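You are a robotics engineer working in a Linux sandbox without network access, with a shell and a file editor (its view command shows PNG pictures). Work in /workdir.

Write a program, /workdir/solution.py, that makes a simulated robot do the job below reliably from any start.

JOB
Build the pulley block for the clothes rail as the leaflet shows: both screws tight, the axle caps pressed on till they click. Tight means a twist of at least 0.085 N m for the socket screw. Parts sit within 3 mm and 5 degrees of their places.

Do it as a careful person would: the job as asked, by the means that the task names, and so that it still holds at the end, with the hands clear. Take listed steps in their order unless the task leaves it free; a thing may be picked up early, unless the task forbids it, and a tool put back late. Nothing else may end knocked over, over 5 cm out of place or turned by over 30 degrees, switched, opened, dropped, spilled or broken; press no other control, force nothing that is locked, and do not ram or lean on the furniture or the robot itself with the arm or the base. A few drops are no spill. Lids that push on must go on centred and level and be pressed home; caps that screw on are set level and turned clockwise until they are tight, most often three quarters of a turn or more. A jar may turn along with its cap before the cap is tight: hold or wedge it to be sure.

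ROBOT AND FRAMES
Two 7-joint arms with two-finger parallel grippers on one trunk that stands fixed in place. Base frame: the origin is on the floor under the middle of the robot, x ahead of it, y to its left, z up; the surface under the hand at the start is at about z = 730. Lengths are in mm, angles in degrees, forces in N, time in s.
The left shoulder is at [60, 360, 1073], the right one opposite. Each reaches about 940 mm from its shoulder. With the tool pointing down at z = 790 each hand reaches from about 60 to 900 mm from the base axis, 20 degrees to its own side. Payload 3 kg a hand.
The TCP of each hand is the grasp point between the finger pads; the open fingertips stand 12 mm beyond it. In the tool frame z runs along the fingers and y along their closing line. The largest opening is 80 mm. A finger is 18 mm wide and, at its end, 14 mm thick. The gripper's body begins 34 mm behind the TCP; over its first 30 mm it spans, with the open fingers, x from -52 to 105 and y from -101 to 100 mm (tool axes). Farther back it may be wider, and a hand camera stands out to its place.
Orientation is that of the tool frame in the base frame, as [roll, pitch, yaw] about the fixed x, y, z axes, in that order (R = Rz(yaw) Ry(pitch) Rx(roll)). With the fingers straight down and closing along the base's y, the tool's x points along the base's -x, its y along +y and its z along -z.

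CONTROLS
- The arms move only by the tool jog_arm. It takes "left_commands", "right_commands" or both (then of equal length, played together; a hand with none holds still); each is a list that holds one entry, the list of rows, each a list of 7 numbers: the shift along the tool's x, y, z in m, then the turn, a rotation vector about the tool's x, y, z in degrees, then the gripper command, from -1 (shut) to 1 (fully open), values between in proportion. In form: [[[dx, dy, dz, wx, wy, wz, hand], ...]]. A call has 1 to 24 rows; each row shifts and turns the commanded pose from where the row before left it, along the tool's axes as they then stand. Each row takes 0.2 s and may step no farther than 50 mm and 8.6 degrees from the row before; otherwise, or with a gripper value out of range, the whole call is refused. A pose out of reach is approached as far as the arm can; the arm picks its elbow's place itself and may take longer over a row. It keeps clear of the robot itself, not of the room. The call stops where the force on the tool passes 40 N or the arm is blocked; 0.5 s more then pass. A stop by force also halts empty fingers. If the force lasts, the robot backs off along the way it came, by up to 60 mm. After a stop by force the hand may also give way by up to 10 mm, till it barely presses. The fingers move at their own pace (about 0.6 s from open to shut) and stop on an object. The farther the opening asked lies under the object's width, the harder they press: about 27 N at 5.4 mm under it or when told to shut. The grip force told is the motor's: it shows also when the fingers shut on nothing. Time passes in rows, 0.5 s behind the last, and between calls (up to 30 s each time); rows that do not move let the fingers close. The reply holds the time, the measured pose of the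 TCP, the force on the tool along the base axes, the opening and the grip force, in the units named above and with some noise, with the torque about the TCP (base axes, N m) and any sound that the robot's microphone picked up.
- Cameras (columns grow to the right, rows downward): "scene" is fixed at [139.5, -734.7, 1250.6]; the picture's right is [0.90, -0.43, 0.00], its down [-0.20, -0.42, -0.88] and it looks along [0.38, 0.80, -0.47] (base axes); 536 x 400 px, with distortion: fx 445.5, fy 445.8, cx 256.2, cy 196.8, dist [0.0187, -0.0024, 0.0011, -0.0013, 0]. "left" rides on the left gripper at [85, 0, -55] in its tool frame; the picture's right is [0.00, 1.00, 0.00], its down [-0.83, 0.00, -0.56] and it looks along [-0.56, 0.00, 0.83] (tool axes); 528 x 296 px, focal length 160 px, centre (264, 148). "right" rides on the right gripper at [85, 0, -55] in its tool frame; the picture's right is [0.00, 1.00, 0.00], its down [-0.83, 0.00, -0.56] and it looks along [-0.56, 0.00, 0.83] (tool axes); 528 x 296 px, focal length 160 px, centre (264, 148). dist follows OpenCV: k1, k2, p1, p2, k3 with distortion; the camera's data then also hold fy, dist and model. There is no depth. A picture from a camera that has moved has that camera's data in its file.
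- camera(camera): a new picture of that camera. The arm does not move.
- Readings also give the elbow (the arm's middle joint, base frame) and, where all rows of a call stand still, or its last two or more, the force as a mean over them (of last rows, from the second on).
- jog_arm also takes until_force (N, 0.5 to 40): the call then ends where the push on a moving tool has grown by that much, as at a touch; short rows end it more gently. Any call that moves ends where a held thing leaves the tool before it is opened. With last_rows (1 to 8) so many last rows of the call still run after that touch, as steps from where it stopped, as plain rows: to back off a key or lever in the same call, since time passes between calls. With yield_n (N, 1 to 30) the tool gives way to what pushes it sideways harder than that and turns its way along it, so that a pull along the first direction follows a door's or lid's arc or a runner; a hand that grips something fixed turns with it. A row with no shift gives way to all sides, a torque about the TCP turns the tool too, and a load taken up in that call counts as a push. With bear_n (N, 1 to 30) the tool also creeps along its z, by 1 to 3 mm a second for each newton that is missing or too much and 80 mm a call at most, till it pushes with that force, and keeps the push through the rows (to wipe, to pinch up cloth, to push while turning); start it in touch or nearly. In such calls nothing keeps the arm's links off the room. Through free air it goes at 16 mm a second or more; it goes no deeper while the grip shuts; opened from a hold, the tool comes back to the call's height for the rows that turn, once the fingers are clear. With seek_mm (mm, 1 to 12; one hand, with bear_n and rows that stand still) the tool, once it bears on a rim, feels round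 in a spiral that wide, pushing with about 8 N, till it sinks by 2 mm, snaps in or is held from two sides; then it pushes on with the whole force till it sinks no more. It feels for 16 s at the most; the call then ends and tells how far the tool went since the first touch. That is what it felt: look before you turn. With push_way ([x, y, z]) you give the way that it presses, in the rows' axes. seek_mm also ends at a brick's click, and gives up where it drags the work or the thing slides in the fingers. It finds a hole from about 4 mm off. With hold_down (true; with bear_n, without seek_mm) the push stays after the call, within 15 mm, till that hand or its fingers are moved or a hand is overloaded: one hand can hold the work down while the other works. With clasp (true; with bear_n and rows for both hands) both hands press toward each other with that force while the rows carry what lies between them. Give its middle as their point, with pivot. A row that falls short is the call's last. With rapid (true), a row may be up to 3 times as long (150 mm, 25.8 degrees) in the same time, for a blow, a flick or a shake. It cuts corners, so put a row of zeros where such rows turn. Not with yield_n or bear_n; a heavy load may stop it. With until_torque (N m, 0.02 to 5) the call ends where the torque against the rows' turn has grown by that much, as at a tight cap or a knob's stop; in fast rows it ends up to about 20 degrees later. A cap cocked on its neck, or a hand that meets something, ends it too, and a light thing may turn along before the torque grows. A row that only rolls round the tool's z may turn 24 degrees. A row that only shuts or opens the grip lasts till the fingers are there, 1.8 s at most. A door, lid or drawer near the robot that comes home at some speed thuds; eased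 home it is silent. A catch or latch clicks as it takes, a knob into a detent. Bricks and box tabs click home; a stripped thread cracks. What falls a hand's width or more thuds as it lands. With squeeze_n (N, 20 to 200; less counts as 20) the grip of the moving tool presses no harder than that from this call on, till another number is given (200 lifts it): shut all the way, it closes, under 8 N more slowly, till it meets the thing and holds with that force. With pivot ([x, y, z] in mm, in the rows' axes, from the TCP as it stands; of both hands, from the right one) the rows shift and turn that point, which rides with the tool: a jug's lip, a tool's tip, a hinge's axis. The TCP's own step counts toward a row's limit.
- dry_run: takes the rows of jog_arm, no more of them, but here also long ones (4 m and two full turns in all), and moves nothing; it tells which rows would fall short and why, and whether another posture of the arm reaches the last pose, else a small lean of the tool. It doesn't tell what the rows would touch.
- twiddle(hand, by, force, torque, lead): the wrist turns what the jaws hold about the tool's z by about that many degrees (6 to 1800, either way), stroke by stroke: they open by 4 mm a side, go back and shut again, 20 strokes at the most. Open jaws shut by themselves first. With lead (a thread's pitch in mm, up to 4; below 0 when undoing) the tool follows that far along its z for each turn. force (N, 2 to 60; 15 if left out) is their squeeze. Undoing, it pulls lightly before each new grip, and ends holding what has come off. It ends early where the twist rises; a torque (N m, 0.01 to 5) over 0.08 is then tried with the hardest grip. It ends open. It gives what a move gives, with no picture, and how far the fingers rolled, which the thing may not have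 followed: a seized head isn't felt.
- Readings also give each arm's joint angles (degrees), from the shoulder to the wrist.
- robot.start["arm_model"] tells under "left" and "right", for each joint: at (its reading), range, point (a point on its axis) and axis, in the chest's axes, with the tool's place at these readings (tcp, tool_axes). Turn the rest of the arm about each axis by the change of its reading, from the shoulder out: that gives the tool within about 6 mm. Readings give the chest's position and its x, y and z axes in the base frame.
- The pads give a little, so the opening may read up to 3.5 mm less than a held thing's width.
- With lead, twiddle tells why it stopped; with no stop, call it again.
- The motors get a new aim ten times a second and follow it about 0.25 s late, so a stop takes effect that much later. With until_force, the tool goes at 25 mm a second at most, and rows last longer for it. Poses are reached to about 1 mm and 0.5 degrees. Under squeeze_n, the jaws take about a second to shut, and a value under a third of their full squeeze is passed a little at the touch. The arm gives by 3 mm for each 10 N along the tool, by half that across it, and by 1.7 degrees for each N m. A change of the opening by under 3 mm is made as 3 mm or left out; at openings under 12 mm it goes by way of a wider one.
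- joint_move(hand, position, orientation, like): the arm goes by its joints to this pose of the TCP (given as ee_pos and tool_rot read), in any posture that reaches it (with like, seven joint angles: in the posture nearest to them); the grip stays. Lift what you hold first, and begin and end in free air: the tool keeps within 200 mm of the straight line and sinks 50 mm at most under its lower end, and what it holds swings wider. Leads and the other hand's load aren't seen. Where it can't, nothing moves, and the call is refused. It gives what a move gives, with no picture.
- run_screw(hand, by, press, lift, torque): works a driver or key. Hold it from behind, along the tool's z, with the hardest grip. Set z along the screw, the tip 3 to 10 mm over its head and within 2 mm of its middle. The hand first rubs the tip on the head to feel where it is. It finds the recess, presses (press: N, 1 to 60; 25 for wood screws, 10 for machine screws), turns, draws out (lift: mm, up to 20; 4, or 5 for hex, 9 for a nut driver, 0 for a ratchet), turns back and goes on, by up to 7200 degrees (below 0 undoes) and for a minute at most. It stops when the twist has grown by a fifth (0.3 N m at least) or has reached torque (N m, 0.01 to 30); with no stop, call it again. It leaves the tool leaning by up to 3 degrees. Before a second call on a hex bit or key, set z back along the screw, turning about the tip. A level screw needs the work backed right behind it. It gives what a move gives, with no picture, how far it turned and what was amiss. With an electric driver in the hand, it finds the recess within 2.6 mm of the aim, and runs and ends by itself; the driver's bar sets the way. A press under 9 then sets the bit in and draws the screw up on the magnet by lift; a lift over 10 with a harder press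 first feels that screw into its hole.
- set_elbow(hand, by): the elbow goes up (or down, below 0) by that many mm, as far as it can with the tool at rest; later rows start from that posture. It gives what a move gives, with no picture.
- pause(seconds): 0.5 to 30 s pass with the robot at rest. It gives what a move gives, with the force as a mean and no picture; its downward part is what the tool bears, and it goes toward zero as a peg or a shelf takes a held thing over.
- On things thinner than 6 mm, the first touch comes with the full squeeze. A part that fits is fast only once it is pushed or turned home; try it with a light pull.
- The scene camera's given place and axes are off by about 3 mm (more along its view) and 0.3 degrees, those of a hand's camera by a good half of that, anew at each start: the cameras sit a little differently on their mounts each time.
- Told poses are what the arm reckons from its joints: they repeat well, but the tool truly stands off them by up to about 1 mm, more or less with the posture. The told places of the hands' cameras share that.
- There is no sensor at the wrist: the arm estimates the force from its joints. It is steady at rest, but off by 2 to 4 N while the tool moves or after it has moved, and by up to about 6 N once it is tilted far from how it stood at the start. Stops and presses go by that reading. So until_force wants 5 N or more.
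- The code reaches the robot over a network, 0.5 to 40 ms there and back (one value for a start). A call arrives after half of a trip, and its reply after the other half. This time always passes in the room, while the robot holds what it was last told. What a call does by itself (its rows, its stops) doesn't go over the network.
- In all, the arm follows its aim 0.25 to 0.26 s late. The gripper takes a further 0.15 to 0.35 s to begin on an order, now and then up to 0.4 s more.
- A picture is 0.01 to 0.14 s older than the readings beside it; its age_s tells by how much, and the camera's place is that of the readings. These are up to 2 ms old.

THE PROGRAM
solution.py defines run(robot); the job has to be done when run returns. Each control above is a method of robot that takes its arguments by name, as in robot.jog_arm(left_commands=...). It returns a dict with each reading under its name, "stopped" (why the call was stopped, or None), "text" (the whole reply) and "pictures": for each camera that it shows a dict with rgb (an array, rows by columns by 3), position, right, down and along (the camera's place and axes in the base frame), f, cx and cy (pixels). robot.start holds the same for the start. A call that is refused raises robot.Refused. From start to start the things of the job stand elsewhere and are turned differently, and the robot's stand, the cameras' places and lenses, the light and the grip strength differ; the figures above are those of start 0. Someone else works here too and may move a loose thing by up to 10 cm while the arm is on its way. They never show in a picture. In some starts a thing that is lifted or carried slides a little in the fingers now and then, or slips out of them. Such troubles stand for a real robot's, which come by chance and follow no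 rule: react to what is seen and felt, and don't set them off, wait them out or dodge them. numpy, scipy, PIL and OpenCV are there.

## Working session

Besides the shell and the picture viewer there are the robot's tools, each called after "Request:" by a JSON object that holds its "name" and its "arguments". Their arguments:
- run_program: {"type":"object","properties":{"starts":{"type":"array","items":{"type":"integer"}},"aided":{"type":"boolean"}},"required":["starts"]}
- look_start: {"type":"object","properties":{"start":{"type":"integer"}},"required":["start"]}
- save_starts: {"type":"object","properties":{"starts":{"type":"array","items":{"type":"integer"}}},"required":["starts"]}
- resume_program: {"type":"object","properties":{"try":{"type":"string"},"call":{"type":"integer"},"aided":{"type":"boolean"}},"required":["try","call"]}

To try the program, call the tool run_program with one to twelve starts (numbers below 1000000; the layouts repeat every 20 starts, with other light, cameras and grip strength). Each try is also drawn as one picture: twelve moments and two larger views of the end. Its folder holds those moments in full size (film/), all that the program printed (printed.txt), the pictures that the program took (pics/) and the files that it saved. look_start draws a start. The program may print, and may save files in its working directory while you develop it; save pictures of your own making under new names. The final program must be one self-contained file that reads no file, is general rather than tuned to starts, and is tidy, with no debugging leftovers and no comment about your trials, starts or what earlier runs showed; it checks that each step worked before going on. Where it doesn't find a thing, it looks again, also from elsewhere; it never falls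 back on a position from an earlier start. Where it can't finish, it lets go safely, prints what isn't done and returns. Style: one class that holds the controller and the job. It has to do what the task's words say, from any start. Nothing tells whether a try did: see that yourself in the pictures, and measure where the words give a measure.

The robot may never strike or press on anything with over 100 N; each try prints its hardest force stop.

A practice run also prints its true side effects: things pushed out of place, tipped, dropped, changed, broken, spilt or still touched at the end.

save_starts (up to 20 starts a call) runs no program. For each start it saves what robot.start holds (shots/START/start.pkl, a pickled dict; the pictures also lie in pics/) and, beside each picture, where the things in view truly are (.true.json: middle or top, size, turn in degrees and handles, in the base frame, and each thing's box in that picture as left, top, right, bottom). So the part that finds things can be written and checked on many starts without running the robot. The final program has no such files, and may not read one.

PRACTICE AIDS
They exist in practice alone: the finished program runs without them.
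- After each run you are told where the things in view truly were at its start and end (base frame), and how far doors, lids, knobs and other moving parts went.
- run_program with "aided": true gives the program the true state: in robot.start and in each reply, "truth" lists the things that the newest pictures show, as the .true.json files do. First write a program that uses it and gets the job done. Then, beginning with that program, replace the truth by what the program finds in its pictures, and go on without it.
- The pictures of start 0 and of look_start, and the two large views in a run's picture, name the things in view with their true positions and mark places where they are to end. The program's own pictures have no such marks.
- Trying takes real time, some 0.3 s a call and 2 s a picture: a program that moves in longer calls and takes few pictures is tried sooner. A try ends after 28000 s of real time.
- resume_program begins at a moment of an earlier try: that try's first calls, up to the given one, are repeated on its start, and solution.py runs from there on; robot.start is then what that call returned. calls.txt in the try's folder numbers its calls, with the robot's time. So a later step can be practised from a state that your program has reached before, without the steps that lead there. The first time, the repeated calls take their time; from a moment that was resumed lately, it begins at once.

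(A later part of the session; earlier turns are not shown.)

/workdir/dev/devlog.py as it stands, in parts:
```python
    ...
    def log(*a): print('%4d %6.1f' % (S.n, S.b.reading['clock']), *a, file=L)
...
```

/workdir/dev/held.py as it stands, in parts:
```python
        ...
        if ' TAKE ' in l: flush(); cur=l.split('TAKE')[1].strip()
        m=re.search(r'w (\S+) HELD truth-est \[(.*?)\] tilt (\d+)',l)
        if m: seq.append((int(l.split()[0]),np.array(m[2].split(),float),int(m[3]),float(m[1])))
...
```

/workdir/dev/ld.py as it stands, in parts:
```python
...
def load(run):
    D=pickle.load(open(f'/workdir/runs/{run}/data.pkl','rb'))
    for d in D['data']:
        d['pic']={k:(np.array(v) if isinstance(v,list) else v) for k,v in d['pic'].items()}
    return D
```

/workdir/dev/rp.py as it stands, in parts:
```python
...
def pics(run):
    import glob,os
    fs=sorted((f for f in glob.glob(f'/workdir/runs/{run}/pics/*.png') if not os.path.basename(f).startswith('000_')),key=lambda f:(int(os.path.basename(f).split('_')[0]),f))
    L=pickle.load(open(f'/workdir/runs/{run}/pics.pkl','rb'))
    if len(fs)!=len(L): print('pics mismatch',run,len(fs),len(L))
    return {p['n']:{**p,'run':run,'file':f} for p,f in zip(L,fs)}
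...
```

```bash
cd /workdir; for r in 60 64 77; do echo == $r; awk '/ TIGHTEN /{f=1} /RETURN_DRIVER/{f=0} f' runs/014_start$r/log.txt | grep -v -E "pic|confirm|dry_run" | sed -e "s/{'bear_n': 8}/B/; s/HELD truth-est//; s/  */ /g; s/jog r//" | cut -c1-150 | head -64; done
```

```text
== 60
 285 554.9 TIGHTEN right (0, 71, 772.5)
 285 554.9 FIND right hex screwdriver (65, -254, 844)
 286 555.7  1 [476.3 -65. 817.7] [200.3 0.2 0.1] F [0.2, 1.2, -2.8] Mz -0.07 w 19.9 
 287 558.2  10 [ 506.2 -245.8 933.5] [162.1 0.1 0.1] F [0.1, 1.7, -0.7] Mz -0.01 w 19.9 
 289 561.6  14 [ 551.5 -223.4 933.9] [72.1 0. 0.1] F [0.0, 1.6, -0.9] Mz -0.14 w 19.9 
 290 561.6 TAKE right hex screwdriver 
 292 563.6  5 [ 539.7 -254.2 904.4] [67.3 0.1 0.3] F [0.5, 0.8, -2.3] Mz 0.02 w 41.0 
 294 566.7  12 {'until_force': 7} [ 539.9 -254.2 858. ] [67.3 0. 0.3] F [0.7, 0.8, 0.1] Mz -0.08 w 41.0 
 295 568.2  2 [ 539.8 -254.1 858.1] [67.3 0. -0.2] F [0.7, 1.4, -0.3] Mz -0.03 w 25.4 
 295 568.2 ways 760 ('cost 1', array([67.5, 0. , 0. ]), array([67.5, 0. , 0. ]), 'lean 0')
 296 569.2  2 [ 539.2 -255.1 911.8] [67.2 0.1 -0.2] F [0.0, 0.9, -2.8] Mz -0.02 w 25.4 [-0.5 -1.1 0.8] tilt 0 yaw -90 
 297 574.1  22 [474.8 71.2 918.6] [221. 0.2 -0.1] F [1.7, 1.6, -2.1] Mz -0.01 w 25.4 [0.4 0.9 1. ] tilt 0 yaw 64 
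 298 575.6  5 [474.6 70.8 919.5] [209.3 0.1 -0.1] F [0.7, 0.3, -2.4] Mz 0.01 w 25.4 [0.7 0.3 1.1] tilt 0 yaw 52 
 299 578.3  11 {'until_force': 6} [475.6 71.4 901.6] [209.3 0.1 -0.1] F [-0.1, 1.8, -0.2] Mz -0.02 w 25.4 [0.7 0.7 1. ] tilt 0 yaw 52 stopped in row 1
 300 579.8  5 B [475.4 72.1 901.6] [197.3 0.2 -0.1] F [0.1, 0.2, 7.9] Mz 0.03 w 25.4 [ 0.9 -0.1 1. ] tilt 0 yaw 40 
 301 581.4  5 B [475.3 72.5 901.6] [185.3 0.4 -0.2] F [0.9, 1.2, 6.9] Mz -0.12 w 25.4 [0.8 0.4 1. ] tilt 1 yaw 28 
 302 582.9  5 B [475.9 72.8 901.7] [173.3 0. -0.3] F [-0.4, 0.3, 7.7] Mz 0.0 w 25.4 [ 0.5 -0.1 0.9] tilt 1 yaw 16 
 303 584.4  5 B [475.5 73. 901.7] [161.1 0.1 -0.4] F [0.0, 0.8, 8.5] Mz 0.01 w 25.4 [ 0.7 -0.4 0.9] tilt 1 yaw 4 
 304 585.9  5 B [475.1 72.9 901.8] [149.1 0.1 -0.5] F [0.6, 3.2, 6.6] Mz -0.09 w 25.4 [ 1. -0.4 0.8] tilt 1 yaw -8 
 305 587.5  5 B [475.6 73.2 901.8] [137.2 -0.1 -0.3] F [-1.4, 2.0, 6.7] Mz -0.08 w 25.4 [ 0.6 -0.7 0.8] tilt 1 yaw -20 
 306 589.0  5 B [475.4 73.1 901.9] [125.2 -0.1 -0.4] F [0.5, 3.1, 5.6] Mz -0.11 w 25.4 [ 0.6 -0.7 0.7] tilt 1 yaw -32 
 307 590.5  5 B [475.2 73.2 901.9] [113.1 -0.2 -0.5] F [-0.6, 1.4, 7.1] Mz -0.06 w 25.4 [-0.3 -0.9 0.7] tilt 1 yaw -44 
 308 607.2  3 {'bear_n': 8, 'seek_mm': 4} [468.7 79.3 899.6] [113.1 1.6 -0.8] F [2.5, -1.9, 7.5] Mz 0.0 w 25.4 [ 1.4 -3.8 2. ] tilt 5 yaw -45 the righ
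 309 608.8  5 B [469.1 79.7 899.5] [101. 1.1 -1.6] F [4.5, -0.7, 8.6] Mz -0.05 w 25.4 [ 0.6 -3.5 2.1] tilt 5 yaw -57 
 310 610.3  5 B [469.6 79.8 899. ] [89. 0.5 -2.2] F [6.1, 0.6, 7.7] Mz -0.05 w 25.4 [-0.3 -3.8 1.6] tilt 5 yaw -69 
 311 611.8  5 B [470.8 79.8 897.4] [77.7 0.1 -2.2] F [7.1, 0.3, 8.0] Mz 0.26 w 25.4 [-0.5 -3.8 1.2] tilt 5 yaw -80 
 312 613.3  5 B [470.9 79.3 897.9] [65.7 -0.3 -2.2] F [6.9, 0.4, 7.0] Mz 0.33 w 25.4 [-1.7 -4.2 1.7] tilt 5 yaw -92 
 313 614.2  2 [471. 79.5 897.5] [71.2 0.2 -2. ] F [5.7, 1.6, 6.5] Mz 0.06 w 25.4 [-0.5 -3.2 1.1] tilt 5 yaw -87 
 313 614.2 TIGHTEN right (0, -65, 772.5)
 314 615.0  1 [467.8 79.6 912.6] [70.7 0.6 -0.4] F [0.9, 2.2, -2.5] Mz -0.1 w 25.4 [-1.1 -3.5 1. ] tilt 4 yaw -87 
 315 615.7  1 [470.9 79.3 918.5] [71.3 0.2 -2.3] F [-0.1, 2.5, -2.9] Mz -0.07 w 25.4 [-0.6 -4. 1.1] tilt 5 yaw -87 
 316 620.2  20 [476.7 -64.9 919.2] [210.6 0.2 0.4] F [0.6, 1.5, -2.5] Mz -0.01 w 25.4 [1.3 2.3 1.4] tilt 3 yaw 53 
 317 621.8  5 [477. -65.3 919.1] [198.8 0.3 0.5] F [0.2, 1.8, -2.0] Mz -0.08 w 25.4 [2. 1.7 1.5] tilt 3 yaw 41 
 318 624.5  11 {'until_force': 6} [475.8 -64.4 897.6] [198.3 -0.1 0.1] F [0.5, 1.1, -0.8] Mz -0.06 w 25.4 [2.6 1.6 2. ] tilt 3 yaw 40 
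 319 626.0  5 B [475.5 -63.8 894.8] [186.2 0. -0. ] F [-1.4, 1.6, 7.8] Mz -0.11 w 25.4 [2.9 0.9 1.8] tilt 3 yaw 28 
 320 627.5  5 B [475.5 -63.4 894.8] [174.3 0. -0.2] F [-0.4, 1.4, 7.1] Mz -0.04 w 25.4 [2.9 0.2 1.8] tilt 3 yaw 16 
 321 629.0  5 B [475.7 -62.8 894.9] [162.4 0.1 -0.3] F [0.6, 2.9, 5.8] Mz -0.07 w 25.4 [ 2.5 -0.5 1.7] tilt 3 yaw 4 
 322 630.6  5 B [475.8 -63.1 894.9] [150.2 0.2 -0.3] F [-0.1, 2.4, 9.1] Mz -0.06 w 25.4 [ 2.3 -1.2 1.7] tilt 3 yaw -8 
 323 632.1  5 B [476.1 -63.1 894.9] [138.2 0.4 -0.4] F [0.1, 2.4, 8.2] Mz -0.04 w 25.4 [ 2.8 -2.2 1.7] tilt 4 yaw -20 
 324 633.6  5 B [476.4 -63.6 895. ] [126.2 0.2 -0.8] F [2.2, 2.3, 6.6] Mz -0.03 w 25.4 [ 2.3 -1.9 1.6] tilt 4 yaw -32 
 325 635.1  5 B [476.9 -64. 895. ] [114.4 0.2 -0.5] F [1.5, 1.6, 6.2] Mz -0.05 w 25.4 [ 0.9 -2.4 1.6] tilt 3 yaw -43 
 326 636.7  5 B [477.3 -63.7 895. ] [102.3 0.2 -0.7] F [3.8, 1.2, 6.9] Mz -0.05 w 25.4 [ 1.2 -3.7 1.6] tilt 4 yaw -56 
 327 638.2  5 B [477.8 -64.5 895.2] [90.1 -0.2 -0.8] F [4.4, 2.9, 4.7] Mz -0.09 w 25.4 [ 0.6 -3.1 1.4] tilt 3 yaw -68 
 328 639.7  5 B [478.1 -64.1 895.1] [78.3 -0.1 -1.2] F [5.4, 1.6, 6.2] Mz -0.05 w 25.4 [-1.1 -3.2 1.5] tilt 4 yaw -80 
 329 641.2  5 B [478.9 -64.6 895.3] [66.2 -0.4 -1.2] F [5.0, -0.6, 9.1] Mz 0.01 w 25.4 [-1. -3.7 1.3] tilt 3 yaw -92 
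 330 642.8  5 B [479.3 -65. 895.3] [54.2 -0.5 -1.3] F [6.6, -0.8, 7.8] Mz -0.01 w 25.4 [-1.5 -3.1 1.3] tilt 3 yaw -104 
 331 644.3  5 B [479.2 -65.3 894.9] [42.2 -0.6 -1.5] F [6.4, -2.4, 8.3] Mz -0.04 w 25.4 [-2.6 -2.4 1.7] tilt 3 yaw -116 
 332 645.8  5 B [478.5 -66.2 895.1] [30.1 -0.6 -1.4] F [5.7, -3.3, 6.3] Mz -0.06 w 25.4 [-2.8 -2.3 1.5] tilt 3 yaw -128 
 333 647.3  5 B [478.2 -66.9 895.1] [18.2 -0.6 -1.3] F [5.0, -3.4, 6.7] Mz 0.0 w 25.4 [-3.3 -1.4 1.5] tilt 3 yaw -140 
 334 648.8  5 B [477.4 -67.3 895.2] [ 6.1 -0.5 -1.3] F [3.4, -4.6, 5.9] Mz 0.01 w 25.4 [-3.3 -0.8 1.4] tilt 3 yaw -152 
 335 650.4  5 B [477.2 -67.8 895.2] [-6. -0.6 -1.3] F [0.8, -5.0, 8.0] Mz -0.02 w 25.4 [-3.9 -1.1 1.4] tilt 3 yaw -164 
 336 651.9  5 B [476.5 -67.4 895.1] [-17.6 -0.6 -1.4] F [0.2, -5.9, 8.8] Mz -0.07 w 25.4 [-4. -0.3 1.5] tilt 3 yaw -176 
 337 653.4  5 B [475.8 -67.2 895.4] [-29.8 -0.5 -1.4] F [-2.6, -6.6, 8.6] Mz 0.03 w 25.4 [-4. 0.5 1.2] tilt 4 yaw 172 
 338 654.9  5 B [475.3 -66.8 895.4] [-41.6 -0.6 -1.5] F [-3.1, -5.7, 8.6] Mz -0.09 w 25.7 [-3.2 1.2 1.2] tilt 4 yaw 160 
 339 656.5  5 B [474.9 -66.9 895.2] [-53.8 -0.3 -1.3] F [-2.9, -3.8, 7.3] Mz -0.05 w 25.7 [-3.5 1. 1.4] tilt 4 yaw 148 
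 339 656.5 SNAG RuntimeError('the screw is not tight yet')
 339 656.5 TIGHTEN right (0, -65, 772.5)
 340 657.2  1 [474.6 -64.8 914.5] [-53.8 -0.2 -0.2] F [0.1, 1.3, -3.0] Mz 0.03 w 25.7 [-2.8 1.3 1.1] tilt 3 yaw 148 
 341 662.5  24 [475.9 -64.7 918.3] [132.5 -0.3 -0.4] F [0.9, 1.7, -0.8] Mz 0.08 w 25.4 [ 1.3 -1. 1.3] tilt 2 yaw -26 
 342 665.4  12 [476.6 -64.1 918.7] [210.2 0. -0.2] F [-0.2, 1.7, -1.6] Mz -0.07 w 25.4 [0.8 2.2 0.9] tilt 2 yaw 52 
 343 667.0  5 [477.2 -63.2 918.6] [198.3 0. -0.2] F [0.9, 1.2, -2.1] Mz -0.04 w 25.4 [1.2 1.2 2. ] tilt 2 yaw 40 
 344 669.7  11 {'until_force': 6} [475.8 -64.1 901.2] [198.3 -0.1 -0.2] F [0.9, 1.4, -0.2] Mz -0.1 w 25.4 [1.7 1.1 1.4] tilt 2 yaw 40 stopped in row 1
 345 671.3  5 B [476.3 -63.1 900.9] [186.4 0. -0.1] F [0.5, 1.3, 9.5] Mz -0.06 w 25.4 [2.1 1.1 1.7] tilt 2 yaw 28 
 346 672.8  5 B [476.5 -63. 900.9] [174.5 0.1 -0.4] F [-0.7, 1.4, 7.2] Mz -0.08 w 25.4 [1.8 0.7 1.7] tilt 2 yaw 16 
== 64
 263 506.0 TIGHTEN right (0, 71, 772.5)
 263 506.0 FIND right hex screwdriver (65, -254, 844)
 264 506.7  1 [ 574.9 -166.6 817.6] [185.4 0.2 0.2] F [-0.7, 1.0, 1.4] Mz -0.01 w 20.1 
 265 509.1  9 [ 614. -330.5 933.3] [135.4 -0.2 0. ] F [-1.1, 0.9, 0.2] Mz 0.02 w 20.1 
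 267 512.4  14 [ 664.8 -329.8 933.8] [45.3 -0.3 -0. ] F [-0.8, 0.5, 1.8] Mz 0.05 w 20.1 
 268 512.4 TAKE right hex screwdriver 
 270 514.6  5 [ 639.3 -356.2 905.9] [67.4 -0.2 0.2] F [-0.6, 0.6, 1.3] Mz -0.02 w 40.1 
 272 517.6  12 {'until_force': 7} [ 639.5 -356.4 859.1] [67.3 0.3 -0.1] F [-0.2, 1.5, 0.8] Mz 0.06 w 40.1 
 273 519.0  2 [ 639.4 -356.4 859.1] [67.3 0.3 -0.1] F [0.0, 1.7, 0.7] Mz 0.05 w 25.4 
 273 519.0 ways 800 ('cost 1', array([67.5, 0. , 0. ]), array([67.5, 0. , 0. ]), 'lean 0')
 274 519.9  2 [ 638.8 -356. 913.4] [67.3 0.3 -0. ] F [-0.5, -0.6, 0.9] Mz -0.1 w 25.4 [-0.1 0.3 -0. ] tilt 0 yaw -90 
 275 524.4  20 [576.3 -29.4 919.7] [207.4 -0.2 -0.3] F [-0.2, 0.6, 0.3] Mz 0.1 w 25.4 [-1.2 -0.3 0.7] tilt 1 yaw 50 
 276 525.9  5 [576.4 -29.5 920. ] [195.6 -0.1 -0.4] F [-0.7, 0.1, 0.7] Mz 0.0 w 25.4 [-0.3 -0.5 0.4] tilt 1 yaw 38 
 277 528.7  11 {'until_force': 6} [577. -29.8 901.8] [195.6 0.1 0.2] F [0.3, 0.2, 4.1] Mz 0.14 w 25.4 [-1.2 0.2 0.6] tilt 0 yaw 38 
 278 530.2  5 B [576.7 -29.8 899.3] [183.5 0.1 0.3] F [0.0, 0.2, 5.2] Mz 0.13 w 25.4 [-0.8 0.1 0.1] tilt 0 yaw 26 
 279 531.7  5 B [576.9 -29.9 899.3] [172.3 0.2 0.4] F [-1.2, -1.5, 7.5] Mz 0.53 w 25.4 [-1. 0.1 0.1] tilt 0 yaw 15 
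 280 532.6  2 [577.2 -30. 899.3] [177.6 0. 0.3] F [-1.0, -2.1, 6.9] Mz 0.09 w 25.4 [-1.2 0.2 0.1] tilt 0 yaw 20 
 280 532.6 TIGHTEN right (0, -65, 772.5)
 281 533.4  1 [576.9 -29.9 916.9] [177.1 0.1 0.2] F [-0.7, 0.4, -0.6] Mz -0.07 w 25.4 [-1. 0. 0.5] tilt 0 yaw 20 
 282 535.3  7 [ 575.9 -166.3 918.2] [195.5 -0.1 -0.3] F [-1.1, -0.5, 0.6] Mz -0.03 w 25.4 [-0.8 0.4 0.2] tilt 0 yaw 38 
 283 536.8  5 [ 576.1 -166.5 917.9] [183.9 -0.1 -0.3] F [-0.8, 0.8, 1.2] Mz 0.04 w 25.4 [-1. 0.4 0.5] tilt 0 yaw 27 
 284 539.5  10 {'until_force': 6} [ 576.1 -165.8 901.6] [183.4 0.1 0.2] F [-1.4, 1.1, 2.1] Mz 0.02 w 25.4 [-0.2 0. 0.8] tilt 0 yaw 26 stopped in row 1
 285 541.0  5 B [ 575.9 -166.3 901.7] [171.5 0.2 0.1] F [-0.4, -0.2, 9.2] Mz 0.0 w 25.4 [-0.1 0.3 0.7] tilt 0 yaw 14 
 286 542.5  5 B [ 576.5 -167. 901.9] [159.4 -0.1 0.1] F [1.2, 0.2, 5.7] Mz 0.03 w 25.4 [-0.5 0.7 0.5] tilt 0 yaw 2 
 287 544.1  5 B [ 576.4 -167.1 901.8] [147.5 0. 0.3] F [0.2, 1.8, 6.4] Mz 0.1 w 25.4 [-0.4 0.8 0.6] tilt 0 yaw -10 
 288 545.6  5 B [ 575.7 -167. 899.3] [135.6 0.2 0.2] F [0.5, 0.5, 6.4] Mz 0.08 w 25.4 [0. 0.5 0.1] tilt 0 yaw -22 
 289 547.2  5 B [ 575.5 -167.5 899.3] [124.2 0.1 0.2] F [-0.5, 0.6, 8.5] Mz 0.37 w 25.4 [0.2 0.8 0.1] tilt 0 yaw -33 
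 290 548.7  5 B [ 575.1 -167.2 899.3] [112.4 0.3 0.2] F [-1.8, 0.3, 6.5] Mz 0.51 w 25.4 [-0.7 0.6 0.1] tilt 0 yaw -45 
 291 549.6  2 [ 575.3 -167.3 899.3] [117.3 0.2 0.2] F [-1.1, -0.6, 6.5] Mz 0.03 w 25.4 [-0.8 0.6 0.1] tilt 0 yaw -40 
== 77
 358 661.5 TIGHTEN right (0, 71, 772.5)
 358 661.5 FIND right hex screwdriver (65, -254, 844)
 359 662.3  1 [ 474.7 -116.6 817.5] [195.3 0.1 0.2] F [-0.8, -2.8, 1.5] Mz 0.05 w 19.8 
 360 664.6  9 [ 506.9 -290. 933.7] [156.6 -0.2 0. ] F [1.7, 0.3, 0.3] Mz 0.14 w 19.8 
 362 668.0  14 [ 554. -272.2 933.5] [66.5 0. 0.3] F [-1.1, -0.4, 0.4] Mz -0.03 w 19.8 
 363 668.0 recognise 2 hex screwdriver [ 540.5 -265.3 766.3] moved lean 71 share 0.11 merit -3.6 [(74, -4.0), (97, -4.0), (86, -4.1)] truth-est [ -0.5
 363 668.0 TAKE right hex screwdriver 
 365 672.5  5 [ 538.9 -306.9 904.9] [67.2 0. 0.3] F [0.0, -1.5, 1.3] Mz 0.05 w 40.7 
 367 675.6  12 {'until_force': 7} [ 539. -306.3 858.1] [67.7 -0.2 -0.2] F [0.8, -1.1, 0.9] Mz 0.14 w 40.7 
 368 677.1  2 [ 538.9 -306.4 858.2] [67.7 -0.2 -0.2] F [0.8, -1.1, 1.0] Mz 0.13 w 25.5 
 368 677.1 ways 760 ('cost 1', array([67.5, 0. , 0. ]), array([67.5, 0. , 0. ]), 'lean 0')
 369 678.0  2 [ 538.4 -307.4 912.3] [67.6 -0.2 -0.1] F [2.1, -1.4, 1.2] Mz 0.1 w 25.5 [0.4 2.1 0.3] tilt 0 yaw -90 
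 370 683.0  22 [474.4 19.5 918.1] [217.2 0.1 0. ] F [-1.4, -2.4, 1.8] Mz -0.02 w 25.5 [-1.3 -1.4 -0.5] tilt 0 yaw 60 
 371 684.5  5 [474.8 19.4 917.8] [205.3 0.1 0. ] F [-0.1, -1.8, 0.2] Mz -0.09 w 25.5 [-1.7 -1.3 -0.2] tilt 0 yaw 48 
 372 687.2  11 {'until_force': 6} [475. 19. 902.3] [205.3 0.1 0. ] F [0.3, -1.1, 2.4] Mz 0.09 w 25.5 [-1.9 -0.9 0.3] tilt 0 yaw 48 stopped in row 11 (
 373 688.7  5 B [475.1 19.9 902.4] [193.3 0.1 0.3] F [1.1, -2.2, 7.7] Mz 0.1 w 25.5 [-2. -0.6 0.2] tilt 0 yaw 36 
 374 690.2  5 B [475.3 19.8 902.4] [181.2 0.1 0.2] F [-1.0, -3.3, 8.0] Mz 0.03 w 25.5 [-1.2 0.4 0.2] tilt 0 yaw 24 
 375 691.8  5 B [475.2 19.6 902.4] [169.5 0.1 -0.2] F [-0.9, -1.3, 7.7] Mz -0.01 w 25.5 [-2.1 0.2 0.2] tilt 0 yaw 12 
 376 693.3  5 B [475.4 20.1 902.4] [157.3 0. 0.1] F [0.2, -1.6, 9.0] Mz 0.03 w 25.5 [-1.2 0.9 0.2] tilt 0 yaw 0 
 377 694.8  5 B [475. 19.8 902.4] [145.3 0.1 -0.1] F [0.0, -3.1, 7.1] Mz -0.02 w 25.5 [-0.9 1.1 0.2] tilt 0 yaw -12 
 378 696.4  5 B [475.3 19.9 902.4] [133.5 0. -0.1] F [0.6, -1.4, 6.3] Mz -0.13 w 25.5 [-1.2 0.9 0.2] tilt 0 yaw -24 
 379 697.9  5 B [475.3 19.9 902.4] [121.5 -0.2 -0.2] F [-0.1, -0.9, 8.0] Mz 0.04 w 25.5 [-1.2 1.7 0.2] tilt 0 yaw -36 
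 380 699.4  5 B [475.3 20.1 902.4] [109.5 -0.2 -0.1] F [-1.8, -2.4, 7.5] Mz 0.12 w 25.5 [-0.2 1.6 0.2] tilt 0 yaw -48 
 381 716.2  3 {'bear_n': 8, 'seek_mm': 4} [476.1 20.9 901.2] [109.7 0.5 0.3] F [-1.9, -2.4, 9.3] Mz -0.05 w 25.5 [0.1 1.4 0.4] tilt 1 yaw -48 the righ
 382 717.7  5 B [476.2 20.8 901.2] [97.7 0.6 0.2] F [-5.0, -1.3, 8.9] Mz -0.01 w 25.5 [-0.1 1.5 0.4] tilt 1 yaw -60 
 383 719.2  5 B [476.3 20.9 901.1] [85.6 0.7 0.1] F [-3.3, -0.5, 7.5] Mz -0.05 w 25.5 [-0.2 1.4 0.5] tilt 2 yaw -72 
 384 720.8  5 B [476.6 20.5 898.7] [73.6 0.6 0.1] F [-0.9, -1.1, 4.8] Mz 0.13 w 25.5 [ 0.6 0.7 -0.1] tilt 2 yaw -84 
 385 722.3  5 B [476.6 20.6 898.6] [61.6 0.5 -0.1] F [-3.9, -2.4, 7.1] Mz 0.13 w 25.5 [0.4 0.6 0. ] tilt 2 yaw -96 
 386 723.8  5 B [476.3 20.4 898.6] [50.1 0.3 -0.4] F [-4.3, -2.4, 7.9] Mz 0.37 w 25.5 [0.5 0.8 0. ] tilt 1 yaw -107 
 387 724.8  2 [476.9 20.7 898.6] [55.5 0.6 -0.3] F [-3.2, 0.9, 8.3] Mz 0.04 w 25.5 [0.1 0.6 0. ] tilt 2 yaw -102 
 387 724.8 TIGHTEN right (0, -65, 772.5)
 388 725.5  1 [477.8 19.1 915.9] [55. 0.7 -1. ] F [1.3, -0.7, 2.1] Mz -0.07 w 25.5 [ 0.8 1.6 -0.3] tilt 2 yaw -102 
 389 730.6  23 [ 474.4 -116.4 918.7] [205.3 -0.1 0.1] F [1.4, -1.3, 1.1] Mz 0.01 w 25.5 [-1.2 -0.4 -0.1] tilt 1 yaw 48 
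 390 732.2  5 [ 474.4 -116.5 919.2] [193.2 -0.1 0.1] F [-2.3, -0.6, 1.4] Mz 0.07 w 25.5 [-1.2 -0.3 0.4] tilt 1 yaw 36 
 391 734.9  11 {'until_force': 6} [ 474.3 -115.5 898.7] [193.2 -0.2 -0.1] F [0.0, -1.0, 5.2] Mz 0.2 w 25.5 [-0.9 -0.5 -0.1] tilt 1 yaw 36 
 392 736.4  5 B [ 474.7 -115.5 898.7] [181.6 -0.3 0. ] F [-0.8, -1.3, 8.1] Mz 0.05 w 25.5 [-1.3 -0.5 -0.1] tilt 1 yaw 24 
 393 738.0  5 B [ 474.6 -115.6 898.7] [170.1 -0.2 0. ] F [0.2, -4.7, 6.5] Mz 0.42 w 25.5 [-1.3 -0.4 -0.1] tilt 1 yaw 13 
 394 739.5  5 B [ 475.7 -115.7 898.7] [158. -0.4 0. ] F [0.5, -3.2, 7.3] Mz 0.55 w 25.5 [-1.2 -0.5 -0.1] tilt 1 yaw 1 
 395 740.4  2 [ 475. -115.7 898.5] [163. -0.1 -0.1] F [-0.3, -0.5, 7.5] Mz 0.01 w 25.5 [-1.8 -0.4 0.1] tilt 1 yaw 6 
```

```bash
cd /workdir; cat > dev/lg.sh <<'EOF'
#!/bin/bash
# lg.sh RUN FROM TO
awk -v a=$2 -v b=$3 '$1>=a && $1<=b' /workdir/runs/$1/log.txt | grep -v -E "  pic |dry_run" | sed -e "s/{'bear_n': 8}/B/; s/{'until_force': \([0-9]*\)}/U\1/; s/HELD truth-est/H/; s/truth-est/T/; s/  */ /g; s/jog //; s/stopped in row.*/STOP/; s/ Mz [-0-9.]* / /; s/array//g; s/ lean 0 / /; s/ [0-9.]*s$//; s/\[ /[/g" | cut -c1-${4:-170}
EOF
chmod +x dev/lg.sh; dev/lg.sh 014_start62 162 200; echo; dev/lg.sh 014_start62 226 231; echo; dev/lg.sh 014_start69 163 198
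```

```text
 162 273.1 r 2 [474.6 23.2 772.8] [90.2 -0.3 0.1] F [0.5, -0.1, -0.4] w 39.9 
 162 273.1 CHECK_SEATED right hanging eye (0, 71, 761)
 163 273.8 r 1 [474.1 23.8 795.4] [90.2 0.2 -0.1] F [1.0, 0.3, -0.6] w 39.9 
 164 274.9 r 3 [474.6 22.9 797.7] [90.2 -0.3 0.1] F [-0.1, 0.5, -1.2] w 39.9 
 165 274.9 confirm 1 hanging eye [475.5 38. 761.5] moved [-0.3 1.3 0.5] share 0.65 merit 6.3 T [-0.5 -1. -0.5] tilt 0 yaw -90
 165 274.9 FIT right spacer (0, -65, 761)
 165 274.9 FIND right spacer (0, -65, 761)
 166 275.8 r 1 [474.2 23.1 814.1] [90.2 -0.3 0.1] F [0.2, 0.7, -2.2] w 39.9 
 167 278.9 r 13 [307. -255.9 797.1] [90.2 -0.3 0.1] F [1.4, 0.6, -0.4] w 39.9 
 169 281.8 r 12 [341.6 -281.7 797.4] [15.4 0.2 0. ] F [0.4, 0.7, -2.1] w 39.9 
 170 281.8 recognise 2 spacer [310.3 -290.3 754. ] moved lean 13 share 0.54 merit 3.9 [(90, 0.8), (90, 0.2), (90, -0.0)] T [-3.3 -0.7 -1. ] tilt 0 yaw 124
 170 281.8 TAKE right spacer 
 172 288.3 r 20 [310.3 -292.1 795. ] [148.4 19.7 -9. ] F [0.0, 2.6, -1.1] w 33.7 
 173 288.3 confirm 1 spacer [310.4 -291.1 754. ] moved [0.1 -0.8 0. ] lean 13 share 0.53 merit 2.8 T [-3.4 0.1 -1. ] tilt 0 yaw 124
 173 288.3 confirm 3 spacer [310.2 -290.5 753.9] moved [-0.1 -0.2 -0.1] lean 13 share 0.55 merit 5.5 T [-3.2 -0.5 -0.9] tilt 0 yaw 124
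 174 290.1 r 6 U7 [309.6 -292.6 773.7] [148.4 19.7 -9.1] F [-0.1, 1.6, -1.1] w 33.7 
 175 291.4 r 2 [309.5 -292.7 774.1] [148.4 19.7 -9. ] F [-0.2, 1.1, 0.8] w 18.8 
 175 291.4 ways 18 ('cost 9', ([148.3, 19.9, -8.9]), ([150.8, 10. , 0. ]), 'lean 0')
 175 291.4 SET_DOWN right 
 176 292.3 r 2 [308.8 -292.6 807. ] [148.4 19.7 -9.1] F [0.0, 1.4, -1.9] w 18.8 H [-2.4 0.6 -0.8] tilt 2 yaw 125 
 177 293.8 r 5 [379.5 -271.6 805.3] [150.9 10.2 0.1] F [0.6, 0.6, 0.2] w 18.8 H [-2.6 0.7 -0.4] tilt 12 yaw 124 
 178 296.7 r 11 U6 [379.9 -271.9 775.1] [150.9 10.2 0.1] F [0.4, 1.2, -0.4] w 18.8 H [-2. 1. -0.2] tilt 12 yaw 125 STOP
 179 298.0 r 2 [379.9 -271.9 775.1] [150.9 10.2 0.1] F [0.3, 1.2, -0.7] w 28.7 
 179 298.0 FIND right spacer (0, -65, 761)
 180 298.8 r 1 [379.1 -272.1 790.9] [150.8 10.1 0.1] F [0.6, 0.9, -1.5] w 28.7 
 181 300.1 r 4 [345.5 -253.7 800.5] [150.9 -0.3 0. ] F [-0.2, 0.2, -1.7] w 28.7 
 183 303.4 r 14 [393.4 -240.5 800.1] [60.8 0.2 0.2] F [-0.6, 0.6, -1.7] w 28.7 
 184 303.4 recognise 2 spacer [371.2 -269.9 752.8] moved share 0.67 merit 6.8 [(90, 0.7), (90, 0.6), (90, 0.6)] T [-0.2 -0.1 0.2] tilt 0 yaw 125
 184 303.4 TAKE right spacer 
 186 305.4 r 4 [371.4 -269.2 786.9] [74.8 -0.1 0.4] F [-1.6, 0.2, -1.3] w 33.7 
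 187 305.4 confirm 1 spacer [371.2 -269.8 752.7] moved [-0.1 0. -0.1] share 0.65 merit 4.5 T [-0.2 -0.2 0.3] tilt 0 yaw 125
 187 305.4 confirm 3 spacer [371.2 -269.8 752.7] moved [-0. 0.1 -0.2] share 0.67 merit 8.4 T [-0.2 -0.2 0.3] tilt 0 yaw 125
 188 307.2 r 6 U7 [371.4 -269.4 762.8] [74.8 0. 0.4] F [1.2, 0.2, 0.0] w 33.7 
 189 308.5 r 2 [371.3 -269.4 762.8] [74.8 -0.4 0. ] F [-0.7, -0.1, -0.6] w 19.1 
 189 308.5 ways 210 ('cost 1', ([75., 0., 0.]), ([90., 0., 0.]), 'lean 0')
 189 308.5 INSERT right 
 190 309.4 r 2 [371.2 -269.6 795.1] [74.8 -0.3 0. ] F [0.8, 0.2, -1.7] w 19.1 H [-0.1 0. -0.1] tilt 0 yaw 124 
 191 311.5 r 8 [475.7 -114.4 801.5] [90. -0.3 0. ] F [0.8, -0.1, -1.7] w 19.1 H [0.3 -0.2 0.5] tilt 0 yaw 139 
 192 314.3 r 11 U6 [475.6 -114.4 774.7] [90. -0.3 0. ] F [0.3, 0.6, -0.4] w 18.8 H [0.4 -0.2 0.3] tilt 0 yaw 139 STOP
 193 315.4 r 2 U9 [475.6 -114.4 774.6] [90. -0.3 0. ] F [-0.7, 0.2, -1.6] w 18.8 H [0.4 -0.2 0.4] tilt 0 yaw 139 STOP
 194 323.9 r 3 {'bear_n': 10, 'seek_mm': 4} [475.7 -114. 770.4] [90.9 0.1 0.5] F [0.4, -0.3, -0.6] w 18.8 H [0.4 -0.5 0.6] tilt 1 yaw 138 the right tool went since the fi
 195 324.6 r 1 U9 [475.5 -114. 770.3] [90. -0.2 -0. ] F [-0.9, -0.1, 0.8] w 18.8 H [0.5 -0.6 0.7] tilt 0 yaw 137 
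 196 325.9 r 2 [476. -113.4 769.2] [90. -0.2 -0. ] F [0.5, 0.1, -0.1] w 29.0 
 196 325.9 CHECK_SEATED right spacer (0, -65, 761)
 197 326.7 r 1 [475.6 -113.5 793.8] [90. -0.2 -0. ] F [0.0, 0.3, -1.8] w 29.0 
 198 327.8 r 3 [475.8 -113.6 793.5] [90. -0.2 -0. ] F [-0.1, 0.6, -1.5] w 29.0 
 199 327.8 confirm 1 spacer [476.8 -114.3 761.1] moved [1.1 1.2 0.1] share 0.67 merit 4.2 T [-0.8 -0.7 -0.1] tilt 0 yaw 137
 199 327.8 FIT right upper cheek (0, 0, 778)
 199 327.8 FIND right upper cheek (0, 0, 778)
 200 328.6 r 1 [476.1 -113.3 813.6] [89.9 -0.2 -0.1] F [-0.5, -0.3, -0.8] w 29.0 

 226 361.5 r 1 [495.5 -215. 824.2] [74.9 0. -0.2] F [-0.6, -0.3, -2.2] w 8.9 H [-0.7 -0.5 -0. ] tilt 1 yaw -90 
 227 364.0 r 10 [475.1 20.2 844.5] [75.2 -0.2 0.1] F [0.8, -0.4, -1.1] w 8.9 H [-0.2 -0.9 0.7] tilt 2 yaw -90 
 228 365.6 r 16 U6 [475.1 19.8 833.9] [75.2 -0.1 0.1] F [0.6, -0.4, -0.3] w 8.9 H [-0.2 -0.4 0.3] tilt 2 yaw -89 STOP
 229 366.8 r 13 U9 [475.3 20. 833.7] [75.2 -0.1 0.1] F [0.9, -0.1, -1.0] w 8.9 H [-0.4 -0.6 0.5] tilt 3 yaw -89 STOP
 230 376.3 r 3 {'bear_n': 10, 'seek_mm': 4} [480.5 21. 820.7] [74.7 0.3 0.4] F [0.2, -0.2, 0.3] w 8.2 H [0.6 -1.5 1.5] tilt 2 yaw -79 the right tool went since the first 
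 231 377.4 r 8 U9 [480.5 21.2 820.7] [74.7 0.3 0.4] F [-0.5, 0.3, -0.4] w 8.2 H [0.6 -1.7 1.5] tilt 2 yaw -78 STOP
 231 377.4 SNAG RuntimeError('the socket screw stays 21 mm above its seat')
 231 377.4 FIT right socket screw (0, 71, 772.5)
 231 377.4 INSERT right 

 163 255.4 r 12 [446.4 -305.8 798.3] [7.7 0. 0.1] F [-0.1, 0.6, 0.8] w 39.6 
 164 255.4 recognise 2 spacer [412.5 -309.9 752.8] moved share 0.71 merit 7.7 [(90, 0.4), (90, 0.4), (90, -0.0)] T [-0.5 -1.1 0.2] tilt 0 yaw 46
 164 255.4 TAKE right spacer 
 166 258.5 r 9 [412.3 -309.9 786.5] [59.9 0.1 0.1] F [0.7, -0.1, 1.5] w 33.6 
 167 258.5 confirm 1 spacer [412.5 -310. 752.6] moved [-0. -0.1 -0.2] share 0.71 merit 5.3 T [-0.5 -1. 0.4] tilt 0 yaw 46
 167 258.5 confirm 3 spacer [412.6 -309.9 752.5] moved [0.1 0. -0.2] share 0.73 merit 9.6 T [-0.6 -1.1 0.5] tilt 0 yaw 46
 168 260.2 r 6 U7 [412.3 -309.3 763.2] [59.9 0.1 0.1] F [0.3, -0.3, 0.8] w 33.6 
 169 261.5 r 2 [412.4 -309.4 763.1] [59.9 0.1 0.1] F [0.4, -0.3, 0.6] w 18.8 
 169 261.5 ways 160 ('cost 21', ([60., 0., 0.]), ([75., 0., 0.]), 'lean 0')
 169 261.5 INSERT right 
 170 262.5 r 2 [412.4 -309.3 795.6] [59.9 0.1 0.2] F [0.4, -0.9, 0.0] w 18.8 H [-0.2 -0.4 -0.3] tilt 0 yaw 46 
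 171 264.8 r 9 [574.8 -164.3 802.1] [74.8 0.3 -0.3] F [-0.4, -0.6, 0.5] w 18.4 H [-0.7 -0.3 -6.8] tilt 2 yaw 60 
 172 267.0 r 11 U6 [575. -164.1 781.5] [74.8 0.3 -0.2] F [1.1, -1.6, -0.2] w 18.4 H [-0.9 -0.5 -6.2] tilt 2 yaw 60 STOP
 173 268.1 r 5 U9 [575.1 -164. 781.5] [74.8 0.3 -0.2] F [0.6, -0.9, 0.6] w 18.4 H [-1. -0.6 -6.2] tilt 2 yaw 60 STOP
 174 278.7 r 3 {'bear_n': 10, 'seek_mm': 4} [576.6 -167.1 778.6] [76. -0.5 -0.5] F [0.7, -0.6, 0.4] w 18.4 H [-0.6 0.4 -6.3] tilt 4 yaw 62 the right tool went since the f
 175 279.8 r 4 U9 [576.7 -166.6 778.3] [75.6 -0.4 -0. ] F [0.8, 0.1, 0.9] w 18.4 H [-0.6 -0.1 -7. ] tilt 3 yaw 61 STOP
 175 279.8 SNAG RuntimeError('the spacer stays 7 mm above its seat')
 175 279.8 FIT right spacer (0, -65, 761)
 175 279.8 SET_DOWN right 
 176 280.6 r 1 [577.1 -167.4 802.6] [75.6 -0.4 -0. ] F [1.1, -0.7, -0.6] w 18.4 H [-0. -0.3 -7.3] tilt 3 yaw 61 
 177 283.4 r 11 [434.3 -318.5 795.7] [140.9 -0.1 0.1] F [-0.3, -0.3, 1.1] w 18.4 H [0.5 -0.3 -6.4] tilt 3 yaw 126 
 178 286.0 r 11 U6 [435.1 -318.6 770.4] [140.9 -0.1 0.1] F [0.6, -1.1, 2.2] w 18.4 H [0.7 -0.2 -7.1] tilt 2 yaw 126 STOP
 179 287.3 r 2 [435.1 -318.6 770.4] [140.9 -0.1 0.1] F [1.1, -1.2, 1.1] w 28.8 
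 179 287.3 FIND right spacer (0, -65, 761)
 180 288.0 r 1 [435.3 -318.9 792.6] [140.8 -0.1 0.1] F [1.0, 0.0, 0.6] w 28.8 
 181 289.3 r 4 [414.2 -290.6 804.9] [126.3 0.1 0.1] F [0.9, -0.6, 1.7] w 28.8 
 183 292.7 r 14 [462.9 -298.1 804.3] [36.5 -0.1 -0.2] F [0.4, -1.1, 0.8] w 28.8 
 184 292.7 recognise 2 spacer [436. -317.1 752.6] moved share 0.74 merit 7.9 [(90, 1.5), (90, 1.5), (90, 1.1)] T [0. -0.9 0.4] tilt 0 yaw 126
 184 292.7 TAKE right spacer 
 186 295.1 r 6 [436.2 -316.8 786.1] [59.9 -0.1 -0.3] F [0.9, 0.3, -0.3] w 33.6 
 187 295.1 confirm 1 spacer [436.3 -316.9 752.4] moved [0.3 0.2 -0.2] share 0.71 merit 5.3 T [-0.3 -1.1 0.6] tilt 0 yaw 126
 187 295.1 confirm 3 spacer [436. -317. 752.4] moved [0.1 0. -0.2] share 0.75 merit 9.9 T [-0. -1. 0.6] tilt 0 yaw 126
 188 296.9 r 6 U7 [436.2 -317.2 762.6] [60.3 -0.1 -0.3] F [1.6, -0.5, 1.0] w 33.6 
 189 298.4 r 2 [435.2 -316.9 762.7] [60.3 -0.1 -0.3] F [1.7, -0.5, 1.1] w 19.2 
 189 298.4 ways 158 ('cost 22', ([60., 0., 0.]), ([75., 0., 0.]), 'lean 0')
 189 298.4 INSERT right 
 190 299.3 r 2 [435.4 -317.3 795.4] [60.3 -0.1 -0.3] F [0.7, -1.3, -0.4] w 19.2 H [-0.6 -0.9 0.7] tilt 0 yaw 126 
 191 301.6 r 9 [575.5 -164.5 802.1] [75.2 0.2 0.2] F [0.3, -0.8, 0.3] w 19.2 H [-0.5 -0.8 1. ] tilt 1 yaw 141 
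 192 304.3 r 11 U6 [575.2 -165.3 774.4] [75.2 -0.3 0.2] F [0.2, -1.4, 0.2] w 19.2 H [-0.2 -1. 0.7] tilt 1 yaw 141 STOP
 193 305.3 r 2 U9 [575.7 -165. 774.4] [74.8 -0.2 0. ] F [1.2, -0.8, -0.6] w 19.2 H [-0.8 -1.3 0.7] tilt 0 yaw 141 STOP
 194 313.7 r 3 {'bear_n': 10, 'seek_mm': 4} [575. -166.7 770.9] [75.2 -0.3 -0.2] F [-0.6, -1.0, 2.7] w 19.2 H [-0.1 -0.6 1.2] tilt 5 yaw 145 the right tool went since the
 195 314.4 r 1 U9 [575. -166.6 770.9] [75.2 -0.3 -0.3] F [-1.3, -1.3, 6.1] w 18.8 H [-0.1 -0.7 1.2] tilt 5 yaw 145 
 196 316.1 r 2 [574.8 -166.7 770.9] [75.2 -0.3 -0.2] F [-0.3, -0.8, 0.6] w 28.8 
 196 316.1 CHECK_SEATED right spacer (0, -65, 761)
 197 316.8 r 1 [574.8 -167. 793.3] [75.2 -0.3 -0.2] F [0.5, -0.5, 0.1] w 28.8 
 198 317.9 r 3 [574.7 -166.8 796.2] [75.2 -0.3 -0.2] F [-0.2, -0.5, 0.5] w 28.8 
```

```bash
cd /workdir; ls runs/014_start62 | head -20; python3 - <<'EOF'
import pickle,numpy as np
for r in (60,62,64,67,69,72,77):
    L=pickle.load(open(f'runs/014_start{r}/pics.pkl','rb'))
    T={}
    for p in L:
        for t in p['truth']:
            if t['name'] in('lower cheek',): T['lc']=t
    lc=np.array(T['lc']['centre'])
    out={}
    for p in L:
        for t in p['truth']:
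            d=np.array(t['centre'])-lc+[0,2,0]
            if abs(d[0])<15 and abs(d[1])<95 and d[2]<32 and t['name'] in('spacer','upper cheek','hanging eye','axle'):
                k=(t['name'],d[1]>0 if t['name']=='axle' else 0); v=(tuple(d.tolist()),t['tilt'],t['yaw'] if t['name'] in('upper cheek','hanging eye') else 0)
                if v not in out.setdefault(k,[]): out[k].append(v)
    print(r,lc,T['lc']['yaw'], 'frames',L[-1]['frame'][:2,3].round(1))
    for k,v in out.items(): print('   ',k[0],v[:5])
print(L[-1]['truth'][0])
EOF
```

```text
calls.txt
crops0.jpg
crops1.jpg
film
film.png
log.txt
pics
pics.pkl
printed.txt
solution.py
60 [475.   1. 748.] -91.0 frames [4.755e+02 2.000e-01]
    axle [((0.0, 25.0, 21.0), 0, 0), ((0.0, 26.0, 21.0), 0, 0), ((1.0, 25.0, 21.0), 0, 0), ((1.0, 26.0, 21.0), 0, 0)]
    axle [((0.0, -25.0, 21.0), 0, 0), ((1.0, -25.0, 21.0), 0, 0), ((0.0, -24.0, 21.0), 2, 0), ((1.0, -24.0, 21.0), 0, 0), ((0.0, -24.0, 21.0), 0, 0)]
    hanging eye [((0.0, 87.0, 13.0), 0, -90.0), ((1.0, 87.0, 13.0), 0, -90.0), ((1.0, 87.0, 13.0), 0, -91.0), ((2.0, 87.0, 13.0), 0, -91.0)]
    spacer [((1.0, -65.0, 13.0), 0, 0), ((1.0, -66.0, 13.0), 0, 0), ((-1.0, -65.0, 13.0), 0, 0), ((0.0, -65.0, 13.0), 0, 0)]
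    upper cheek [((0.0, 3.0, 30.0), 0, -90.0), ((1.0, 2.0, 30.0), 0, -91.0), ((0.0, 3.0, 30.0), 0, -89.0), ((1.0, 3.0, 30.0), 0, -89.0), ((0.0, 2.0, 30.0), 0, -90.0)]
62 [476. -49. 748.] -90.0 frames [475.7 -50.6]
    axle [((-2.0, 26.0, 21.0), 0, 0), ((-2.0, 25.0, 21.0), 0, 0), ((-1.0, 25.0, 21.0), 0, 0), ((0.0, 25.0, 21.0), 2, 0), ((0.0, 26.0, 21.0), 1, 0)]
    axle [((-2.0, -25.0, 21.0), 0, 0), ((-1.0, -25.0, 21.0), 0, 0), ((-1.0, -24.0, 21.0), 0, 0), ((0.0, -25.0, 21.0), 0, 0), ((0.0, -25.0, 21.0), 2, 0)]
    hanging eye [((-1.0, 88.0, 13.0), 0, -90.0), ((0.0, 87.0, 13.0), 0, -90.0)]
    spacer [((0.0, -64.0, 13.0), 0, 0), ((0.0, -65.0, 13.0), 0, 0)]
    upper cheek [((1.0, 2.0, 30.0), 0, -90.0), ((0.0, 2.0, 30.0), 0, -93.0), ((0.0, 3.0, 30.0), 0, -92.0)]
64 [575. -99. 748.] -91.0 frames [ 574.8 -101.5]
    axle [((1.0, 26.0, 21.0), 0, 0), ((0.0, 25.0, 21.0), 0, 0), ((0.0, 25.0, 21.0), 1, 0), ((0.0, 24.0, 21.0), 0, 0), ((1.0, 24.0, 21.0), 2, 0)]
    axle [((0.0, -25.0, 21.0), 0, 0), ((0.0, -25.0, 21.0), 1, 0), ((0.0, -26.0, 21.0), 2, 0)]
    hanging eye [((0.0, 86.0, 13.0), 0, -90.0), ((-1.0, 86.0, 13.0), 0, -90.0), ((1.0, 86.0, 13.0), 0, -91.0), ((1.0, 86.0, 13.0), 0, -90.0)]
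    spacer [((0.0, -65.0, 13.0), 0, 0), ((0.0, -66.0, 13.0), 0, 0), ((-1.0, -66.0, 13.0), 0, 0), ((-1.0, -65.0, 13.0), 0, 0)]
    upper cheek [((-1.0, 3.0, 30.0), 0, -90.0), ((0.0, 1.0, 30.0), 0, -90.0), ((1.0, 1.0, 30.0), 0, -91.0), ((1.0, 2.0, 30.0), 0, -90.0), ((0.0, 2.0, 30.0), 0, -91.0)]
67 [525. -49. 748.] -91.0 frames [525.6 -52.1]
    axle [((0.0, 26.0, 21.0), 0, 0), ((0.0, 25.0, 21.0), 0, 0), ((0.0, 24.0, 21.0), 1, 0), ((0.0, 24.0, 21.0), 0, 0), ((1.0, 25.0, 21.0), 0, 0)]
    axle [((0.0, -24.0, 21.0), 0, 0), ((-1.0, -25.0, 21.0), 0, 0), ((0.0, -25.0, 21.0), 0, 0), ((1.0, -24.0, 21.0), 0, 0), ((1.0, -26.0, 21.0), 1, 0)]
    hanging eye [((0.0, 88.0, 13.0), 0, -90.0), ((0.0, 87.0, 13.0), 0, -91.0), ((0.0, 87.0, 13.0), 0, -90.0), ((-1.0, 86.0, 13.0), 0, -89.0), ((1.0, 86.0, 13.0), 0, -90.0)]
    spacer [((-1.0, -65.0, 16.0), 24, 0), ((0.0, -64.0, 13.0), 0, 0), ((0.0, -65.0, 13.0), 0, 0), ((-1.0, -66.0, 13.0), 0, 0), ((-1.0, -65.0, 13.0), 0, 0)]
    upper cheek [((1.0, 1.0, 30.0), 0, -89.0), ((1.0, 2.0, 30.0), 0, -90.0), ((1.0, 1.0, 30.0), 0, -90.0)]
69 [575. -99. 748.] -90.0 frames [575.5 -99.6]
    axle [((1.0, 25.0, 21.0), 0, 0), ((1.0, 26.0, 21.0), 0, 0), ((0.0, 25.0, 21.0), 0, 0), ((0.0, 25.0, 21.0), 2, 0), ((0.0, 26.0, 21.0), 0, 0)]
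    axle [((1.0, -25.0, 21.0), 0, 0), ((1.0, -24.0, 21.0), 0, 0), ((0.0, -24.0, 21.0), 0, 0), ((0.0, -25.0, 21.0), 0, 0), ((0.0, -25.0, 21.0), 2, 0)]
    hanging eye [((0.0, 88.0, 13.0), 0, -90.0), ((0.0, 87.0, 13.0), 0, -90.0), ((1.0, 88.0, 13.0), 0, -90.0), ((1.0, 88.0, 13.0), 0, -91.0), ((1.0, 87.0, 13.0), 0, -91.0)]
    spacer [((0.0, -65.0, 13.0), 0, 0), ((0.0, -64.0, 13.0), 0, 0), ((-1.0, -64.0, 13.0), 0, 0), ((-1.0, -65.0, 13.0), 0, 0)]
    upper cheek [((1.0, 3.0, 30.0), 0, -90.0), ((0.0, 3.0, 30.0), 0, -90.0), ((1.0, 4.0, 30.0), 0, -89.0), ((1.0, 3.0, 30.0), 0, -89.0), ((0.0, 4.0, 30.0), 0, -90.0)]
72 [525. -49. 748.] -90.0 frames [525.8 -50.4]
    axle [((-1.0, 25.0, 21.0), 0, 0), ((0.0, 25.0, 21.0), 0, 0), ((0.0, 26.0, 21.0), 0, 0), ((1.0, 25.0, 21.0), 1, 0), ((1.0, 25.0, 21.0), 0, 0)]
    axle [((-1.0, -25.0, 21.0), 0, 0), ((0.0, -25.0, 21.0), 0, 0), ((1.0, -25.0, 21.0), 1, 0)]
    hanging eye [((-1.0, 87.0, 13.0), 0, -90.0), ((0.0, 87.0, 13.0), 0, -90.0)]
    spacer [((1.0, -65.0, 13.0), 0, 0)]
    upper cheek [((1.0, 2.0, 30.0), 0, -90.0), ((1.0, 1.0, 30.0), 0, -91.0)]
77 [475. -49. 748.] -91.0 frames [474.1 -51.7]
    axle [((0.0, 25.0, 21.0), 0, 0), ((1.0, 25.0, 21.0), 0, 0), ((-1.0, 25.0, 21.0), 2, 0), ((0.0, 26.0, 21.0), 0, 0)]
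    axle [((0.0, -25.0, 21.0), 0, 0), ((1.0, -25.0, 21.0), 0, 0), ((-1.0, -25.0, 21.0), 2, 0), ((0.0, -24.0, 21.0), 0, 0), ((0.0, -26.0, 21.0), 0, 0)]
    hanging eye [((0.0, 87.0, 13.0), 0, -89.0), ((0.0, 86.0, 13.0), 0, -90.0), ((-1.0, 87.0, 13.0), 0, -90.0), ((1.0, 86.0, 13.0), 0, -91.0)]
    spacer [((-1.0, -65.0, 13.0), 0, 0), ((0.0, -64.0, 13.0), 0, 0), ((0.0, -65.0, 13.0), 0, 0)]
    upper cheek [((-1.0, 3.0, 30.0), 0, -90.0), ((-1.0, 1.0, 30.0), 0, -90.0), ((0.0, 2.0, 30.0), 0, -90.0), ((0.0, 2.0, 30.0), 0, -91.0)]
{'name': 'upper cheek', 'centre': [475.0, -49.0, 778.0], 'size': [178.0, 52.0, 12.0], 'yaw': -91.0, 'tilt': 0, 'foot_top_z': [772.0, 784.0]}
```

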